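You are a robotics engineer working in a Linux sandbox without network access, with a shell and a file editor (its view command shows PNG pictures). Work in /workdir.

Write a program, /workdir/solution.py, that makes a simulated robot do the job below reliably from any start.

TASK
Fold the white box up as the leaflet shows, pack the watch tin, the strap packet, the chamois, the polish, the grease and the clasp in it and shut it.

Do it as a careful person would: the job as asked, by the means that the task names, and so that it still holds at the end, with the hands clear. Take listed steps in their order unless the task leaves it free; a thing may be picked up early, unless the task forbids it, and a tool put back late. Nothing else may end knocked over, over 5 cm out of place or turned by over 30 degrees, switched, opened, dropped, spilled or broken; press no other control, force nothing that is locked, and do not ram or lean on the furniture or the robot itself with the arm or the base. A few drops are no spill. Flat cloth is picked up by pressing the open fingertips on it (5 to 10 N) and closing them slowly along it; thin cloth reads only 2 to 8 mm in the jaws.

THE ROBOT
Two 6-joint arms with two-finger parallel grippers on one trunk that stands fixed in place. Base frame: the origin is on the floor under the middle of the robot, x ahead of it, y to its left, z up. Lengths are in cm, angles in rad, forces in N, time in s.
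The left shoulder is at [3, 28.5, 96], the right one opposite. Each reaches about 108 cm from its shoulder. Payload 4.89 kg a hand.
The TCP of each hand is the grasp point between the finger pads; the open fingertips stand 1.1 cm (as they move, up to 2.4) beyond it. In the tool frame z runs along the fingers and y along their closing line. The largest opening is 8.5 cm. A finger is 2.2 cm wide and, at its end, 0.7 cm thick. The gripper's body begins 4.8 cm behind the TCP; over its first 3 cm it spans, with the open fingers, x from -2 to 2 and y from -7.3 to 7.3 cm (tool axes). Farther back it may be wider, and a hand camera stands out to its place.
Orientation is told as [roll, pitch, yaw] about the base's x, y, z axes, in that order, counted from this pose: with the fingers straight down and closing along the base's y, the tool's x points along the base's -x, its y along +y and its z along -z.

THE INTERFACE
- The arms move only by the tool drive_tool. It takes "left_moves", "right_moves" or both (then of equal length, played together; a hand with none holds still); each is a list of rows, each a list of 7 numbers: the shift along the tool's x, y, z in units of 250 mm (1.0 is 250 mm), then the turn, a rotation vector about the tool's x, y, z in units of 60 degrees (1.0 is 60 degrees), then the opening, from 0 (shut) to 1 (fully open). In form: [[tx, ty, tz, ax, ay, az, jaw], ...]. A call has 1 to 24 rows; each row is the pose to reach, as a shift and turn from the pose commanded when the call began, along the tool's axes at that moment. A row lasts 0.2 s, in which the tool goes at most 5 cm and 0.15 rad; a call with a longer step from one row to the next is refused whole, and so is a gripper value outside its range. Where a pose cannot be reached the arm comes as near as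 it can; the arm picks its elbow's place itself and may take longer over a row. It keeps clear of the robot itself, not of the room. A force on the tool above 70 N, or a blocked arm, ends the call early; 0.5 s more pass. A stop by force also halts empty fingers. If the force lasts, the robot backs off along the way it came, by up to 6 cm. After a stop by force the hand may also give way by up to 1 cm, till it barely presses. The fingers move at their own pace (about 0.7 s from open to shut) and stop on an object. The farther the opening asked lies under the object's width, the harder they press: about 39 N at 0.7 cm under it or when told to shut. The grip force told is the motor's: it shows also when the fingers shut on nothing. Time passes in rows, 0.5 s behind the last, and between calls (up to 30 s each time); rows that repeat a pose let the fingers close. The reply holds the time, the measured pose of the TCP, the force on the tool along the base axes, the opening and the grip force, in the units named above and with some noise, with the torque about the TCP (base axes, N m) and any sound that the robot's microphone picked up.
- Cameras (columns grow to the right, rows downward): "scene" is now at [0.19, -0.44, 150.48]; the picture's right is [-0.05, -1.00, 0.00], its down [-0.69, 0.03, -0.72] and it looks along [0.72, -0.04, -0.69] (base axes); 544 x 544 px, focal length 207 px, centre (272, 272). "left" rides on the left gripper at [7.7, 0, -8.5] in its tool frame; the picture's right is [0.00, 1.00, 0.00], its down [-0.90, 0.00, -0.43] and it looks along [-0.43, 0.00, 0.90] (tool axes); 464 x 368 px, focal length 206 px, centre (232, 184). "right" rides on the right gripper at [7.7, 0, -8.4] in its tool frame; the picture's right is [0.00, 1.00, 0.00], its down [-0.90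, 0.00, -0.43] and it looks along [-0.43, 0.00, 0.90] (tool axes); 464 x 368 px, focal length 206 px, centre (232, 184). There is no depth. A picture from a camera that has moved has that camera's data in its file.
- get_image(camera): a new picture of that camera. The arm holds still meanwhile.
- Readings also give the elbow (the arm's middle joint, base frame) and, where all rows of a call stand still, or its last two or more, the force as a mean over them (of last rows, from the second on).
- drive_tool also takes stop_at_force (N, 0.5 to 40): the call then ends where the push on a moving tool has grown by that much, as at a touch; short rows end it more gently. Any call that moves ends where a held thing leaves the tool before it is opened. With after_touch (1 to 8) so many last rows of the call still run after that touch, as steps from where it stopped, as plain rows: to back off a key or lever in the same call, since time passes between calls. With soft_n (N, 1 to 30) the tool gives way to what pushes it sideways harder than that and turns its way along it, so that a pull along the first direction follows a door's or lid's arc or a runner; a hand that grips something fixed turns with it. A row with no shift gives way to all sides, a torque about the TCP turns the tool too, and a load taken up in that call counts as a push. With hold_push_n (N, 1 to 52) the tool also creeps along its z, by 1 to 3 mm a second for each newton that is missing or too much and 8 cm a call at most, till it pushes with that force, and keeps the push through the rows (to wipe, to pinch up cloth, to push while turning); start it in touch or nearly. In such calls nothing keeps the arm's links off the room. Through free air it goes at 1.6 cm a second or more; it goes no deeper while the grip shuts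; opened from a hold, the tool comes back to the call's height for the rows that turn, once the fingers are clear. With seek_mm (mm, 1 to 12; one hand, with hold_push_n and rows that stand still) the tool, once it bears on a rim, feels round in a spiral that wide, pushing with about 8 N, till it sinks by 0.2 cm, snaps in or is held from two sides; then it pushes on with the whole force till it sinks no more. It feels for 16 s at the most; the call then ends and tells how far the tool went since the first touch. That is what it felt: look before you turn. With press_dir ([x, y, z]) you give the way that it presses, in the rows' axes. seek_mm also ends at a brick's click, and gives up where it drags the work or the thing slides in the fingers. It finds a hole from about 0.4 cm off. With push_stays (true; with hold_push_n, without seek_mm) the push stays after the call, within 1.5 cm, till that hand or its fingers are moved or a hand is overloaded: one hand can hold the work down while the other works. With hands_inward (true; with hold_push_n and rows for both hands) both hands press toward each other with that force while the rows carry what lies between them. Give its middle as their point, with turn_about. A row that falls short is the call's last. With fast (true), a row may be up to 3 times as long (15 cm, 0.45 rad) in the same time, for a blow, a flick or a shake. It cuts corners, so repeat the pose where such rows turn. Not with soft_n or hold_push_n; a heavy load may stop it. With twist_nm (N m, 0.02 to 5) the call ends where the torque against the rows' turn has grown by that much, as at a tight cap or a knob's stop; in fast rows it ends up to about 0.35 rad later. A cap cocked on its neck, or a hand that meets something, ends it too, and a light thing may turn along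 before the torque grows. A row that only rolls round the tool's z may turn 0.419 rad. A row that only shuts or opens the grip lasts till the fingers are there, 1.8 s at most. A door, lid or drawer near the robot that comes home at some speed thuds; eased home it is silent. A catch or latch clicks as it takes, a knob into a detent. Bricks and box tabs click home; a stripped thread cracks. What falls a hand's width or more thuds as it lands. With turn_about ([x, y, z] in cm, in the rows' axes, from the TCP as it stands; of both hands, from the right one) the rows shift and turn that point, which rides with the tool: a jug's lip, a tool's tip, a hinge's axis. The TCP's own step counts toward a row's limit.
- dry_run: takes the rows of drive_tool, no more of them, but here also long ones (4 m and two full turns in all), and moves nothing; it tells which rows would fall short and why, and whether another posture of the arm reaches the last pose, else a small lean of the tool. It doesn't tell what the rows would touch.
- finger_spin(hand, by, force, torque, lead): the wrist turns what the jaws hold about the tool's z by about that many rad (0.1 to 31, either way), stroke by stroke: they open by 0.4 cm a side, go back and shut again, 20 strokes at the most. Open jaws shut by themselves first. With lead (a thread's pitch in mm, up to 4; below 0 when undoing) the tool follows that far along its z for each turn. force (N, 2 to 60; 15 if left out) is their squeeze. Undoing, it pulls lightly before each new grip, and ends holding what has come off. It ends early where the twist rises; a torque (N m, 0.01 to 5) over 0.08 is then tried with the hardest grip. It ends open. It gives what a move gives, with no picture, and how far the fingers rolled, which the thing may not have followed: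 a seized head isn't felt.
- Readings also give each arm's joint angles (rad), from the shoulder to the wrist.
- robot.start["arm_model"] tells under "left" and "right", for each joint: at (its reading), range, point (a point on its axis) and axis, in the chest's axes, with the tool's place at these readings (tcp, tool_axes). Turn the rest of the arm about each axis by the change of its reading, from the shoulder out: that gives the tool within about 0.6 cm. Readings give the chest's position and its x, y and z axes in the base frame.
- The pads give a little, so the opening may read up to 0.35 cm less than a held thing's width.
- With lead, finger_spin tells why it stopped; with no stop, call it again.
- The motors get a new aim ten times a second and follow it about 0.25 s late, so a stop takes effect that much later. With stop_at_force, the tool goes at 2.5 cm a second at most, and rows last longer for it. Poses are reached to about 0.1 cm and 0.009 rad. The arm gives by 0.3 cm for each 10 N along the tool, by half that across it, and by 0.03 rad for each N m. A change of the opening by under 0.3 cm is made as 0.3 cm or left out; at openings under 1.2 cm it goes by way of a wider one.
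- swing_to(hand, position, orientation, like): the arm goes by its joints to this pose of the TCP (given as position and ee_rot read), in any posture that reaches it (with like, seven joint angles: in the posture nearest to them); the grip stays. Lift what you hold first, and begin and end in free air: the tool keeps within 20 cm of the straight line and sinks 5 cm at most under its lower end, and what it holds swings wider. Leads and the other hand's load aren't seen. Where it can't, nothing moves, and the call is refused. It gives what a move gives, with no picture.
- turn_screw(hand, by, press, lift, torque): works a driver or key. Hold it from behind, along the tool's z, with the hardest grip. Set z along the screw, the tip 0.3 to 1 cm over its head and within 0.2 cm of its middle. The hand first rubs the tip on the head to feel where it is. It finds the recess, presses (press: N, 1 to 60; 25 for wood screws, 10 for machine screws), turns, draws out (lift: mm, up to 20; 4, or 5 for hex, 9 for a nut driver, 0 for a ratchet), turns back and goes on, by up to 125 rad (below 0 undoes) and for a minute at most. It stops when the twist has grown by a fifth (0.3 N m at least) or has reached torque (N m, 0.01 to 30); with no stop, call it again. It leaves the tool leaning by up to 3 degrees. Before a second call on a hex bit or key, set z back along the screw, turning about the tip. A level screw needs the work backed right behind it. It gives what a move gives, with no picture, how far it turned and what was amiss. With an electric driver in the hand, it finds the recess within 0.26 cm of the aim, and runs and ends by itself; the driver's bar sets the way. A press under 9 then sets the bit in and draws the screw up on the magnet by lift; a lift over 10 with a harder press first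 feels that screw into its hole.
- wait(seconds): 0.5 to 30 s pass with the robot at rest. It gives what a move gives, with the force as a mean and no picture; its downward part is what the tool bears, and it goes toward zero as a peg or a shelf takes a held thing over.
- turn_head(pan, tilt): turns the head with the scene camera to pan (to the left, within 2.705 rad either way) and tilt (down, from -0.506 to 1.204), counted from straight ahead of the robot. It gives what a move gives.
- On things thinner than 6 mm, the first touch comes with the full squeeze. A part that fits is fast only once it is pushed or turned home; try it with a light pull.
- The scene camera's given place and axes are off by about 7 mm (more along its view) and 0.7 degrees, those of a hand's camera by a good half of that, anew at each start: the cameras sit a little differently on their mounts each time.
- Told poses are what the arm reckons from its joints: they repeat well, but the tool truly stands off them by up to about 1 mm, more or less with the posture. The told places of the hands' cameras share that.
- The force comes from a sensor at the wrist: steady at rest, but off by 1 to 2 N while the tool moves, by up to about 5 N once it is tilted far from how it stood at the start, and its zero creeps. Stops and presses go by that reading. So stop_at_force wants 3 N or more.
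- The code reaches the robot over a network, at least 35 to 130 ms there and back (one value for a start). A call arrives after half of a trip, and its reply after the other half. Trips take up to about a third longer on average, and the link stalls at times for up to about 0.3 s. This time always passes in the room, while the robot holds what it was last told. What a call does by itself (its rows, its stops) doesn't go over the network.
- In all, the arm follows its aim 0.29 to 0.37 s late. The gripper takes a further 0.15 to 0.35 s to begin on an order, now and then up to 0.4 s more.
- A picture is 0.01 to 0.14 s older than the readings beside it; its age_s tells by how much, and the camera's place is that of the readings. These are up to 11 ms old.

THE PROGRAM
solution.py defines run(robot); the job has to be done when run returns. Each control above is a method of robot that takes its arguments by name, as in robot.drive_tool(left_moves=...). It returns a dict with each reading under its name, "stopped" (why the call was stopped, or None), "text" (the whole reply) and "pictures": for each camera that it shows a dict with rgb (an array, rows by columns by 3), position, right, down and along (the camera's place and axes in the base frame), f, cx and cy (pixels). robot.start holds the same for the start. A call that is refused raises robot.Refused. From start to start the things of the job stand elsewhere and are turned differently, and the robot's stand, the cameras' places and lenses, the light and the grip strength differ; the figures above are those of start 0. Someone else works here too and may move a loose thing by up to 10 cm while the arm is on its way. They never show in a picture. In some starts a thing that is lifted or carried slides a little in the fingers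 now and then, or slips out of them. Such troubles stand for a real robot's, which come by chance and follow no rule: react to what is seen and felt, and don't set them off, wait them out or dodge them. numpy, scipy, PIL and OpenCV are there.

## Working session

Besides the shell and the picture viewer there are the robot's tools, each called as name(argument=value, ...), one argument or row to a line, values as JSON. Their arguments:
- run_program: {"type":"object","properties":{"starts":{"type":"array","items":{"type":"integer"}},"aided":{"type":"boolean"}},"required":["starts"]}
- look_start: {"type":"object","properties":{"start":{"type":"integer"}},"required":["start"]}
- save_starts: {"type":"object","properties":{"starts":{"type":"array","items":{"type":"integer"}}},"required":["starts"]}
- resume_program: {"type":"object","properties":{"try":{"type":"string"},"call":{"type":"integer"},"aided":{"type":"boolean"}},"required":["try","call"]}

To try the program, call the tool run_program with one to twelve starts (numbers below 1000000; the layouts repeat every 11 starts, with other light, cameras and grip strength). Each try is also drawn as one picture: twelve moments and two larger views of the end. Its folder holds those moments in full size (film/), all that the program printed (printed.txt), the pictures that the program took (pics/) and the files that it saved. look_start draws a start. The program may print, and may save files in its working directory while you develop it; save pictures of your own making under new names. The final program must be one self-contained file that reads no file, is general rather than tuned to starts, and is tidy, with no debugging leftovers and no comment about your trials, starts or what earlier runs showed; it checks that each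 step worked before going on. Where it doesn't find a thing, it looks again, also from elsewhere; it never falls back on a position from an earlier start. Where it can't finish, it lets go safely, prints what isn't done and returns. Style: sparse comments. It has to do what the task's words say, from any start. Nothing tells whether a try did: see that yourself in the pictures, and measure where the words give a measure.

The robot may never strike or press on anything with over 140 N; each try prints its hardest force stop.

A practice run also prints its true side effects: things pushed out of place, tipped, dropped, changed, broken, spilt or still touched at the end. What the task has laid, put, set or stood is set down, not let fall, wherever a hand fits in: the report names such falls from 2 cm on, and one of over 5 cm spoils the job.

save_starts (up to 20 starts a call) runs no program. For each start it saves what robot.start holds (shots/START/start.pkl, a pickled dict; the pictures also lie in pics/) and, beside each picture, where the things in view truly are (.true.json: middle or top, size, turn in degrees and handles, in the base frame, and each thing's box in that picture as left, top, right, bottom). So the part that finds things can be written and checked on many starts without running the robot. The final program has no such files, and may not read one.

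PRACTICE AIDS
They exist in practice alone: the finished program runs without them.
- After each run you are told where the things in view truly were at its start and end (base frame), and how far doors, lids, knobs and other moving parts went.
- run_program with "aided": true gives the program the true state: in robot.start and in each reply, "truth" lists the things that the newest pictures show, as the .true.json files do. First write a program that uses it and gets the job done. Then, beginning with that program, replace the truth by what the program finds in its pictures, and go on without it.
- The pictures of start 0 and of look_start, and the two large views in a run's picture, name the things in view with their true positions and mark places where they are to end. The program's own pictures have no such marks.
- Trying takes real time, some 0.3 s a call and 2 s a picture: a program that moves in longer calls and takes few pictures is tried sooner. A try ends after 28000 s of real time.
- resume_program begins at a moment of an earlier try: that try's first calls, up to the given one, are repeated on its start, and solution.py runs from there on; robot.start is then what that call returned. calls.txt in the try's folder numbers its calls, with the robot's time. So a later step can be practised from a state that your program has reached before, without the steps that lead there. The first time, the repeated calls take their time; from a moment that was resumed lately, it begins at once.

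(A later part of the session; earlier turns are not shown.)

View /workdir/tmp/m.png

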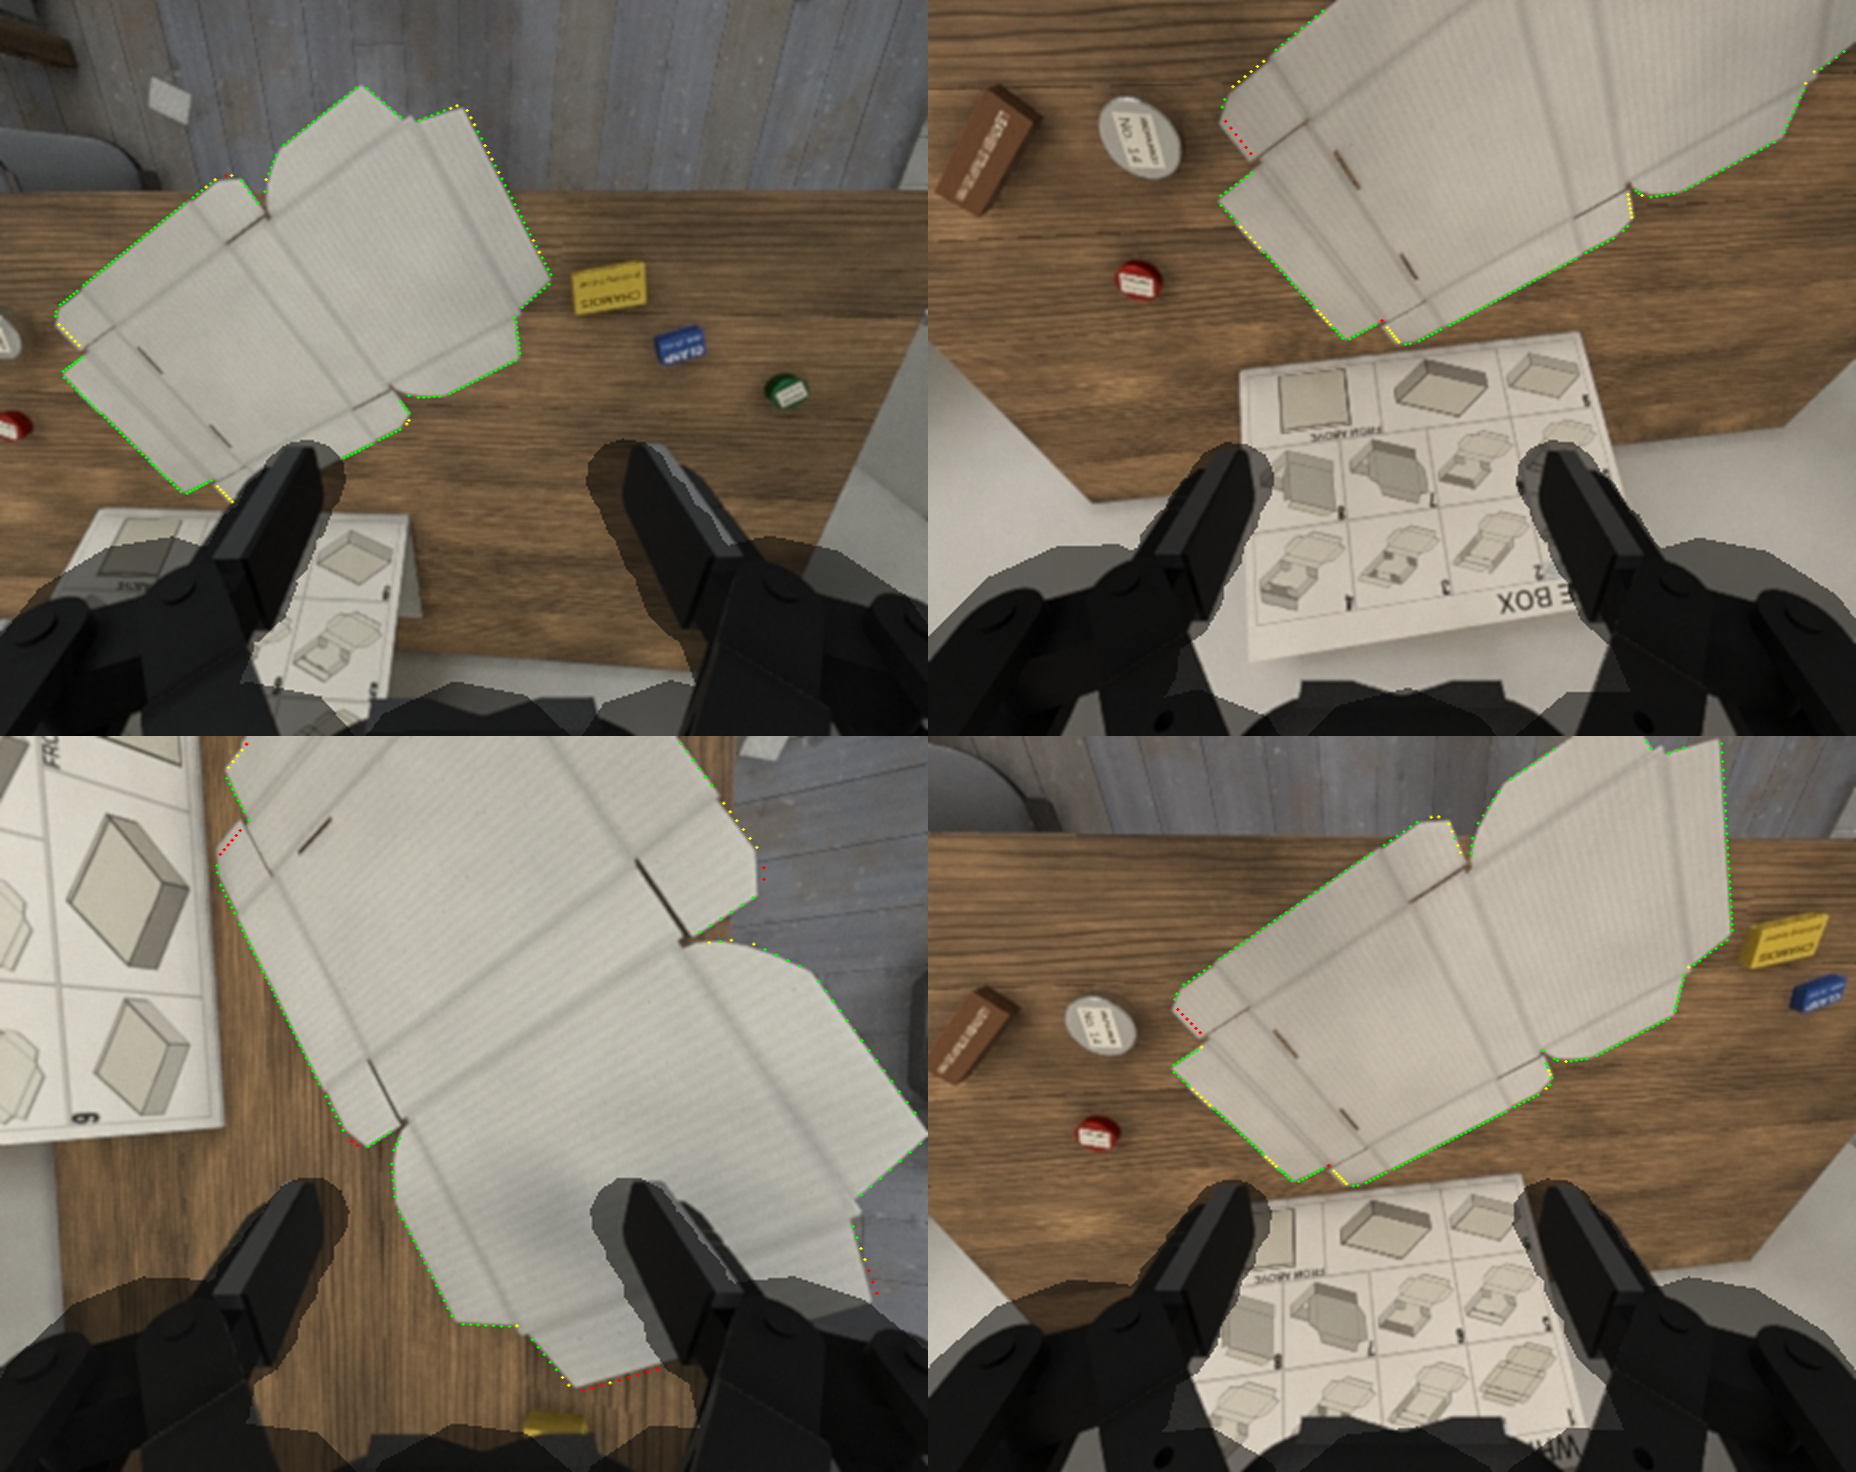

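```bash
cd /workdir; ls; wc -l src/*.py dev/*.py; cat mk.sh; cat src/a_rig.py
```

```text
dev
mk.sh
pics
runs
shots
solution.py
src
start0
tmp
  241 src/a_rig.py
   85 src/b_box.py
  202 src/c_sight.py
  305 src/d_fold.py
  107 dev/base.py
   75 dev/c1.py
   53 dev/fake.py
  282 dev/fold.py
   77 dev/guard.py
   37 dev/hook1.py
   24 dev/kin.py
   26 dev/t1.py
   10 dev/t2.py
    6 dev/t3.py
    7 dev/t4.py
 1537 total
#!/bin/sh
cd /workdir; cat src/a_rig.py src/b_box.py src/c_sight.py src/d_fold.py dev/hook1.py "$@" > solution.py
"""Folds the white mailer box, packs six things into it and shuts the lid.

Lengths are in cm and angles in degrees. A side s is -1 for left and 1 for right. The box frame has
its origin on the table under the box's floor, u along the back hinge and v toward the lid.
"""
from collections import namedtuple

import cv2
import numpy as np
from scipy.spatial.transform import Rotation

LEFT, RIGHT = -1, 1
NAME = {LEFT: 'left', RIGHT: 'right'}
U, V, Z = np.eye(3)
OPEN = 8.5
norm = np.linalg.norm

# A waypoint of the TCP; step is the way per row. R or jaw None leaves it as it is.
Way = namedtuple('Way', 'p R jaw step', defaults=(None, None, 4.5))


class Failed(Exception):
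    pass


def sin(a):
    return np.sin(np.radians(a))


def cos(a):
    return np.cos(np.radians(a))


def heading(d):
    return np.degrees(np.arctan2(d[1], d[0]))


def wrap(a, period=360):
    return (a + period / 2) % period - period / 2


def unit(d):
    return d / norm(d)


def rot(w):
    return cv2.Rodrigues(np.radians(w, dtype=float))[0]


def turn_of(R):
    return Rotation.from_matrix(R).as_rotvec(degrees=True)


def frame(z, x):
    z = unit(z)
    x = unit(x - z * (x @ z))
    return np.column_stack([x, np.cross(z, x), z])


def finger_length(jaw):
    """How far the fingertips stand beyond the TCP."""
    return np.sqrt(5.75 ** 2 - (jaw / 2 - 0.57) ** 2) - 3.3


def tip_at(p, R, jaw=0, step=4.5, edge=0):
    """The waypoint that puts the fingertips' middle, or their edge at tool x = edge, on p."""
    return Way(p - R @ [edge, 0, finger_length(jaw)], R, jaw, step)


def eye_at(place, target, up=-U, jaw=OPEN):
    """The waypoint from which the hand's camera sees the target clear of the fingers."""
    R = frame(target - place, up) @ rot(13.5 * V)
    return Way(place - R @ [7.7, 0, -8.5], R, jaw)


class Arm:
    JOINTS = [0, 1, 3, 4, 5, 6]
    LINK_BALLS = 31

    def __init__(self, model, chest):
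        self.axes = np.array([unit(np.array(model['axis'][k])) for k in self.JOINTS])
        self.points = np.array(model['point'])[self.JOINTS] + chest
        self.zero = np.array(model['at'])[self.JOINTS]
        self.limits = np.array(model['range'])[self.JOINTS].T
        self.tcp = np.add(model['tcp'], chest)
        self.tool = Rotation.from_matrix(np.transpose(model['tool_axes'])).as_matrix()

    def forward(self, q):
        R, t, points, axes = np.eye(3), np.zeros(3), [], []
        for axis, point, angle in zip(self.axes, self.points, q - self.zero):
            points.append(R @ point + t)
            axes.append(R @ axis)
            Q = rot(axis * np.degrees(angle))
            R, t = R @ Q, R @ (point - Q @ point) + t
        return R @ self.tcp + t, R @ self.tool, np.array(points), np.array(axes)

    def inverse(self, way, q):
        """The joint angles near q that reach the waypoint, or None."""
        for _ in range(40):
            p, R, points, axes = self.forward(q)
            miss = np.r_[way.p - p, 30 * np.radians(turn_of(way.R @ R.T))]
            if norm(miss) < 0.03:
                break
            J = np.vstack([np.cross(axes, p - points).T, 30 * axes.T])
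            dq = np.linalg.solve(J.T @ J + 0.5 * np.eye(6), J.T @ miss)
            q = np.clip(q + dq * min(1, 0.3 / np.abs(dq).max()), *self.limits)
        return q if norm(miss) < 0.3 else None

    def balls(self, q, jaw):
        """Rows of (x, y, z, radius) that fill the links and then the hand."""
        p, R, (_, _, elbow, wrist1, wrist2, _), _ = self.forward(q)
        wrist3, side = p - R[:, 2] * 24.2, unit(wrist2 - wrist1)
        rods = [(elbow - side * 3, elbow + side * 15, 6.3, 4), (elbow, wrist1, 4.3, 9),
                (wrist1 - side * 2, wrist2, 4.2, 5), (wrist2 - unit(wrist3 - wrist2) * 2.5, wrist3, 4.2, 5)]
        tip, half = finger_length(jaw), jaw / 2
        hand = [([0, 0, -26.7], [0, 0, -10.5], 4, 6), ([7.7, 0, -10], [4, 0, -12], 3, 2),
                ([0, -3, -7], [0, 3, -7], 2.1, 3)]
        for k in (-1, 1):
            hand += [([0, k * (half + 0.2), tip - 0.8], [0, k * (half + 0.4), tip - 4], 1.1, 4),
                     ([0, k * (half + 1.6), tip - 5.3], [0, k * (4.2 + 0.14 * jaw), -6.6], 1.9, 3)]
        rods += [(p + R @ a, p + R @ b, r, n) for a, b, r, n in hand]
        return np.vstack([np.linspace([*a, r], [*b, r], n) for a, b, r, n in rods])


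class Rig:
    """Moves the arms along waypoints in the base frame, after checking the way."""

    def __init__(self, robot):
        self.robot, self.last, self.heard, self.table = robot, robot.start, '', None
        self.arms = {s: Arm(self.last['arm_model'][NAME[s]], self.last['chest position']) for s in NAME}
        self.aim = {s: Way(*self.pose(s), min(OPEN, self.gap(s))) for s in NAME}

    def read(self, s, what):
        return np.array(self.last[f'{NAME[s]}_{what}'])

    def gap(self, s):
        return float(self.read(s, 'finger_gap'))

    def joints(self, s):
        return self.read(s, 'joint angles')[Arm.JOINTS]

    def pose(self, s):
        turn = Rotation.from_euler('xyz', self.read(s, 'ee_rot')).as_matrix()
        return self.read(s, 'position'), turn @ np.diag([-1.0, 1, -1])

    def tip(self, s):
        p, R = self.pose(s)
        return p + R[:, 2] * finger_length(self.gap(s))

    def sync(self, s):
        self.aim[s] = Way(*self.pose(s), self.aim[s].jaw)

    def shifted(self, s, by, jaw=None, step=4.5):
        return Way(self.aim[s].p + by, None, jaw, step)

    def rows(self, s, ways):
        rows, old = [], self.aim[s]
        for way in ways:
            new = Way(way.p, old.R if way.R is None else way.R, old.jaw if way.jaw is None else way.jaw)
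            turn = turn_of(new.R @ old.R.T)
            n = max(1, int(np.ceil(max(norm(new.p - old.p) / way.step, norm(turn) / 8) - 1e-6)))
            rows += [Way(old.p + (new.p - old.p) * f, rot(turn * f) @ old.R, new.jaw) for f in np.arange(1, n + 1) / n]
            old = new
        return rows

    def plan(self, paths):
        rows = {s: self.rows(s, ways) for s, ways in paths.items()}
        n = max(map(len, rows.values()))
        return {s: r + r[-1:] * (n - len(r)) for s, r in rows.items()}, n

    def hindrance(self, paths, room=-0.5):
        """Why the arms cannot follow these paths, or None."""
        rows, n = self.plan(paths)
        q = {s: self.joints(s) for s in NAME}
        balls = {s: self.arms[s].balls(q[s], self.gap(s)) for s in NAME}
        for i in range(n):
            for s in rows:
                q[s] = self.arms[s].inverse(rows[s][i], q[s])
                if q[s] is None:
                    return f'the {NAME[s]} arm does not reach there'
                balls[s] = self.arms[s].balls(q[s], rows[s][i].jaw)
                if self.table and self.table.height_over(balls[s][:Arm.LINK_BALLS]) < max(0, room):
                    return f'the {NAME[s]} arm would meet the table'
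            a, b = balls[LEFT][:, None], balls[RIGHT][None]
            if (norm(a[..., :3] - b[..., :3], axis=2) - a[..., 3] - b[..., 3]).min() < room:
                return 'the arms would meet'
        return None

    def move(self, paths, **options):
        """Plays the hands' paths together. Returns False if a touch that was asked for ended them."""
        why = self.hindrance(paths)
        if why:
            raise Failed(why)
        rows, n = self.plan(paths)
        for i in range(0, n, 24):
            why = self.drive({s: r[i:i + 24] for s, r in rows.items()}, options)
            if why and 'left the tool' in why:
                return self.move({s: r[i + int(why.split()[3]) - 1:] for s, r in rows.items()}, **options)
            if why and 'as was asked' in why:
                return False
            if why:
                raise Failed(why)
        return True

    def drive(self, rows, options):
        moves = {}
        for s, part in rows.items():
            p, R = self.aim[s][:2]
            moves[NAME[s] + '_moves'] = [
                np.r_[R.T @ (row.p - p) / 25, turn_of(R.T @ row.R) / 60, np.clip(row.jaw / OPEN, 0, 1)].tolist()
                for row in part]
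        try:
            self.last = self.robot.drive_tool(**moves, **options)
        except self.robot.Refused as refusal:
            raise Failed(str(refusal))
        self.heard += ''.join(line for line in self.last['text'].splitlines() if line.startswith('heard'))
        why = self.last['stopped']
        for s, part in rows.items():
            self.aim[s] = part[-1]
            p, R = self.pose(s)
            if 'hold_push_n' in options:
                give = R @ (R.T @ self.read(s, 'contact_force') * [0.015, 0.015, 0.03])
                self.aim[s] = Way(p - give, R, part[-1].jaw)
            elif why or norm(p - part[-1].p) > 2.5 or norm(turn_of(R.T @ part[-1].R)) > 5:
                why = why or f'the {NAME[s]} hand fell short of its aim'
                self.sync(s)
        return why

    def go(self, s, *ways, **options):
        return self.move({s: ways}, **options)

    def grip(self, s, jaw):
        self.go(s, self.shifted(s, 0, jaw))

    def rise(self, s, height, jaw=None):
        self.go(s, self.shifted(s, Z * height, jaw))
        self.sync(s)

    def press(self, s, force, rows=6, jaw=None, **options):
        options.setdefault('press_dir', (self.aim[s].R.T @ -Z).tolist())
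        self.go(s, *[self.shifted(s, 0, jaw)] * rows, hold_push_n=force, **options)
```

```bash
cd /workdir; cat src/b_box.py src/c_sight.py
```

```text
HALF_U, HALF_V, WALL, CARD = 10.15, 8.65, 4.8, 0.3
TOP, LID, FLAP = 0.72, 16.25, 4.3


def mirrored(half):
    return half + [(-u, v) for u, v in half[::-1]]


def blank_panels():
    """name: (parent, a point of the hinge, the way the panel runs from it, outline), all laid flat."""
    panels = {
        'floor': (None, (0, 0), (0, 1), mirrored([(10.15, -8.65), (10.15, 8.65)])),
        'front': ('floor', (0, -8.65), (0, -1), mirrored([(10.0, -13.45), (10.0, -8.65)])),
        'top': ('front', (0, -13.45), (0, -1), mirrored([(9.8, -14.17), (9.8, -13.45)])),
        'inner': ('top', (0, -14.17), (0, -1), mirrored([(9.8, -18.83), (9.8, -14.17)])),
        'back': ('floor', (0, 8.65), (0, 1), mirrored([(10.0, 8.65), (10.0, 13.45)])),
        'lid': ('back', (0, 13.45), (0, 1), mirrored([(9.7, 13.45), (9.7, 29.7)])),
        'flap': ('lid', (0, 29.7), (0, 1), mirrored([(9.3, 29.7), (8.3, 34.0)]))}
    side = np.array([(10.15, -8.2), (15.05, -8.2), (15.05, 8.2), (10.15, 8.2)])
    ear = np.array([(10.4, 8.2), (15.0, 8.2), (15.0, 12.3), (14.2, 13.8), (10.4, 13.8)])
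    wing = np.array([(9.7, 13.8), (12.3, 15.3), (13.8, 18.5), (13.8, 27.6), (9.7, 29.2)])
    for s in NAME:
        panels['side', s] = ('floor', (s * 10.15, 0), (s, 0), side * (s, 1))
        panels['wing', s] = ('lid', (s * 9.7, 0), (s, 0), wing * (s, 1))
        for e in (-1, 1):
            panels['ear', s, e] = (('side', s), (0, e * 8.2), (0, e), ear * (s, e))
    return panels


PANELS = blank_panels()


class Box:
    """The box's place and the angles of its hinges, each named after the panel that it carries."""

    def __init__(self, x, y, z, yaw):
        self.state = dict.fromkeys(PANELS, 0.0) | dict(x=x, y=y, z=z, yaw=yaw)

    def changed(self, values):
        box = Box(0, 0, 0, 0)
        box.state = self.state | values
        return box

    @property
    def origin(self):
        return np.array([self.state[k] for k in 'xyz'])

    @property
    def axes(self):
        return rot(Z * self.state['yaw'])

    def world(self, p):
        return self.origin + np.asarray(p) @ self.axes.T

    def local(self, p):
        return (p - self.origin) @ self.axes

    def frame(self, z, x):
        return self.axes @ frame(z, x)

    def at(self, p, R, jaw=0, step=4.5, edge=0):
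        return tip_at(self.world(p), R, jaw, step, edge)

    def eye(self, place, target, up=-V):
        return eye_at(self.world(place), self.world(target), self.axes @ up)

    def placements(self):
        """The turns and shifts that take each panel from the flat blank to where it is."""
        placed = {}
        for name, (parent, hinge, runs, _) in PANELS.items():
            R, t = placed.get(parent) or (self.axes, self.origin)
            Q, hinge = rot(np.array([runs[1], -runs[0], 0]) * self.state[name]), np.array([*hinge, CARD / 2])
            placed[name] = R @ Q, t + R @ (hinge - Q @ hinge)
        return [np.array(column) for column in zip(*placed.values())]

    def locate(self, panels, points):
        R, t = self.placements()
        return np.einsum('kij,kj->ki', R[panels], points) + t[panels]

    def solids(self):
        """The corners of each panel."""
        return [np.array([(*p, z) for z in (0, CARD) for p in panel[3]]) @ R.T + t
                for panel, R, t in zip(PANELS.values(), *self.placements())]


def sample(image, px):
    """The image's values at the pixel positions px, which has at least two rows of them."""
    px = np.asarray(px, np.float32)
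    values = cv2.remap(image, px.reshape(len(px), -1, 2), None, cv2.INTER_LINEAR, borderValue=0)
    return values.reshape(px.shape[:-1] + image.shape[2:])


def fill(mask, corners):
    cv2.fillConvexPoly(mask, cv2.convexHull(np.int32(np.clip(corners, -2000, 4000) * 16)), 1, shift=4)


def disc(radius):
    return cv2.getStructuringElement(cv2.MORPH_ELLIPSE, (2 * int(radius) + 1,) * 2)


def rim_samples():
    """Points along the panels' outlines: the panel's number, the point and the outline's normal."""
    samples = []
    for number, panel in enumerate(PANELS.values()):
        corners = np.array([(*p, 0) for p in panel[3]])
        for a, b in zip(corners, np.roll(corners, 1, axis=0)):
            normal = np.cross(unit(b - a), Z)
            normal *= np.sign(normal @ (a - corners.mean(axis=0)))
            n = int(norm(b - a) / 0.6)
            samples += [(number, a + (b - a) * (k + 1) / (n + 1), normal) for k in range(n)]
    return [np.array(column) for column in zip(*samples)]


RIM_PANEL, RIM_POINT, RIM_NORMAL = rim_samples()
Edges = namedtuple('Edges', 'panel point px normal')


class View:
    """A picture. mount, shared by all pictures of a camera, corrects the camera's told place (cm)
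    and axes (degrees) and tells how far bright things bleed outward (pixels)."""

    def __init__(self, picture, mount, balls):
        self.rgb = np.asarray(picture['rgb'], np.float32)
        self.place, self.mount = np.array(picture['position']), mount
        self.axes = np.column_stack([picture[k] for k in ('right', 'down', 'along')])
        self.f, self.centre = picture['f'], np.array([picture['cx'], picture['cy']]) - 0.5
        self.free = np.ones(self.rgb.shape[:2], np.float32)
        for ball in balls:
            self.hide(ball)
        red, green, blue = cv2.split(cv2.GaussianBlur(self.rgb, (0, 0), 0.7))
        self.blue = np.ascontiguousarray(self.rgb[..., 2])
        self.brown = np.clip(((red - blue) / (red + blue + 10) - 0.14) / 0.08, 0, 1) * self.free
        self.pale = np.clip((np.minimum(red, blue) - 50) / 25, 0, 1) * (self.free - self.brown)

    def hide(self, ball):
        to = ball[:3] - self.place
        if norm(to) > ball[3] + 1.5:
            ring = np.array([(cos(a), sin(a), 0) for a in range(0, 360, 30)]) @ frame(to, U + V + Z).T
            seen = (to + ring * ball[3] / np.sqrt(1 - (ball[3] / norm(to)) ** 2)) @ self.axes
            if seen[:, 2].max() > 1:
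                cover = np.zeros(self.free.shape, np.uint8)
                fill(cover, seen[:, :2] / np.maximum(seen[:, 2:], 0.5) * self.f + self.centre)
                self.free[cover > 0] = 0

    def project(self, points):
        seen = (points - self.place - self.axes @ self.mount[:3]) @ self.axes @ rot(self.mount[3:6])
        return seen[..., :2] / np.maximum(seen[..., 2:], 0.5) * self.f + self.centre

    def on_plane(self, points, z):
        """Where the lines of sight through the points meet the height z."""
        return self.place + (points - self.place) * ((z - self.place[2]) / (points[:, 2:] - self.place[2]))

    def outline(self, box):
        """Where the outline of the box's white faces should show. The card's cut edges are brown."""
        R, t = box.placements()
        face = CARD * (np.einsum('ki,ki->k', self.place - t, R[:, :, 2]) > CARD / 2)
        mask = np.zeros(np.multiply(self.free.shape, 2), np.uint8)
        for corners in box.solids():
            fill(mask, self.project(corners) * 2)
        point = RIM_POINT + np.outer(face[RIM_PANEL], Z)
        px, along, out = (self.project(box.locate(RIM_PANEL, point + 0.05 * d))
                          for d in (0, np.cross(RIM_NORMAL, Z), RIM_NORMAL))
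        normal = (along - px)[:, ::-1] * [1, -1]
        normal *= np.sign(np.sum(normal * (out - px), axis=1, keepdims=True)) / (norm(normal, axis=1, keepdims=True) + 1e-9)
        across = px[:, None] + normal[:, None] * np.array([-4, -2, 2.5, 4.5])[:, None]
        keep = (sample(mask, across * 2) == [1, 1, 0, 0]).all(axis=1) & (sample(self.free, across) > 0.99).all(axis=1)
        return Edges(RIM_PANEL[keep], point[keep], px[keep], normal[keep])

    def match(self, box, reach):
        """The outline's points, moved to the nearest steps from card to something darker, and which have one."""
        edges = self.outline(box)
        if len(edges.px) < 2:
            return edges, np.zeros(len(edges.px), bool)
        offsets = np.arange(-reach - 3, reach + 3.1, 0.5)
        line = edges.px[:, None] + edges.normal[:, None] * offsets[:, None]
        along = edges.normal[:, None, ::-1] * [1, -1]
        blue = sum(sample(self.blue, line + along * k) for k in (-1, 0, 1)) / 3
        inside, outside = np.minimum(blue[:, :-12], blue[:, 2:-10]), np.maximum(blue[:, 12:], blue[:, 10:-2])
        good = (inside - outside > 0.2 * inside) & (sample(self.pale, line)[:, :-12] > 0.5)
        good &= sample(self.free, line)[:, 12:] > 0.99
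        slope = blue[:, 3:-7] - blue[:, 7:-3]
        strength = slope[:, 1:-1] * good * (slope[:, 1:-1] >= np.maximum(slope[:, :-2], slope[:, 2:]))
        rows, best = np.arange(len(blue)), strength.argmax(axis=1)
        before, at, after = (slope[rows, best + k] for k in range(3))
        shift = offsets[best + 6] + 0.25 * (after - before) / np.maximum(2 * at - before - after, 1e-3)
        return edges._replace(px=edges.px + edges.normal * shift[:, None]), strength[rows, best] > 0

    def misfit(self, box, edges):
        seen = self.project(box.locate(edges.panel, edges.point))
        return np.sum((edges.px - seen) * edges.normal, axis=1) - self.mount[6]

    def contrast(self, box, panels=PANELS):
        """Per point of the panels' outline: 1 where card lies inside it and table outside."""
        edges = self.outline(box)
        mine = np.isin(edges.panel, [list(PANELS).index(name) for name in panels])
        if mine.sum() < 2:
            return np.zeros(0)
        line = edges.px[mine, None] + edges.normal[mine, None] * np.array([-4, -1.5, 1.5, 4])[:, None]
        return sample(self.pale - self.brown, line) @ [0.125, 0.125, -0.125, -0.125] * 2


PLACE = dict(x=3, y=3, yaw=5)
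MOUNT_DOUBT = np.array([0.4, 0.4, 0.4, 0.4, 0.4, 0.4, 0.2])


def fit(box, views, doubt, mounts=(), reaches=(9, 5, 3, 2)):
    """Refines the entries of the box's state that doubt names, and the given camera mounts, so that
    the outline meets the pictures' edges. Returns the share of the outline that does."""
    names = list(doubt)
    spread = np.concatenate([[doubt[k] for k in names]] + [MOUNT_DOUBT] * len(mounts))
    prior = np.concatenate([[box.state[k] for k in names]] + [np.zeros(7)] * len(mounts))
    values = np.concatenate([prior[:len(names)], *mounts])

    def misfit(values):
        box.state.update(zip(names, values))
        for mount, new in zip(mounts, values[len(names):].reshape(-1, 7)):
            mount[:] = new
        return np.concatenate([view.misfit(box, edges) for view, (edges, _) in zip(views, matches)])

    for reach in reaches:
        matches = [view.match(box, reach) for view in views]
        found = np.concatenate([ok for _, ok in matches])
        J = np.column_stack([misfit(values + d) for d in np.eye(len(values)) * 0.01])
        error = misfit(values)
        J, step = (J - error[:, None]) / 0.01, np.zeros(len(values))
        for scale in (1, 0.5, 0.3, 0.25, 0.25):
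            weight = found / (1 + ((error + J @ step) / (scale * reach)) ** 2) ** 2
            step = -np.linalg.solve(J.T * weight @ J + np.diag(spread ** -2.0),
                                    J.T * weight @ error + (values - prior) / spread ** 2)
        values = values + step
        error = misfit(values)
    return np.sum(found & (np.abs(error) < 1)) / max(len(error), 60)


def scan(box, views, choices):
    """Sets the hinge angles to that of the choices which shows best."""
    box.state.update(max(choices, key=lambda angles: sum(v.contrast(box.changed(angles)).sum() for v in views)))


class Grid:
    """A square patch of a level plane."""

    def __init__(self, middle, half, cell):
        self.cell, self.corner = cell, np.subtract(middle[:2], half)
        steps = np.arange(0, 2 * half + cell / 2, cell)
        self.points = np.stack(np.meshgrid(self.corner[0] + steps, self.corner[1] + steps, middle[2]), -1)[:, :, 0]

    def px(self, points):
        return (np.asarray(points)[..., :2] - self.corner) / self.cell

    def lay(self, view, image):
        return sample(image, view.project(self.points))

    def mean(self, views, image):
        """The mean of the views' images, each counting by how sharply it shows the place."""
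        total = weights = 0
        for view in views:
            to = view.place - self.points
            weight = self.lay(view, view.free) * (to[..., 2] / norm(to, axis=2) ** 2 * 40) ** 4
            total, weights = total + weight * self.lay(view, image(view)), weights + weight
        return np.float32(total / (weights + 1e-6))

    def mask(self, solids):
        mask = np.zeros(self.points.shape[:2], np.uint8)
        for corners in solids:
            fill(mask, self.px(corners))
        return mask


def search(box, views, turns, radius):
    """Moves the box to where its outline shows best, within the radius."""
    ground, patch = Grid(box.origin, radius + 45, 0.5), Grid(box.origin, 45, 0.5)
    groups = [[view] for view in views] if any(box.state[name] for name in PANELS) else [views]
    evidence = [ground.mean(group, lambda v: v.pale - v.brown) for group in groups]
    best = -np.inf
    for turn in turns:
        solids, score = box.changed(dict(yaw=box.state['yaw'] + turn)).solids(), 0
        for group, seen in zip(groups, evidence):
            mask = patch.mask(group[0].on_plane(corners, box.state['z']) for corners in solids)
            band = 2.0 * mask - cv2.erode(mask, disc(3)) - cv2.dilate(mask, disc(3))
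            score += cv2.matchTemplate(seen, np.float32(band), cv2.TM_CCORR)
        _, top, _, at = cv2.minMaxLoc(score)
        if top > best:
            best, move = top, dict(zip(('x', 'y', 'yaw'), (*np.multiply(at, 0.5) - radius, turn)))
    box.state.update({k: box.state[k] + by for k, by in move.items()})
```

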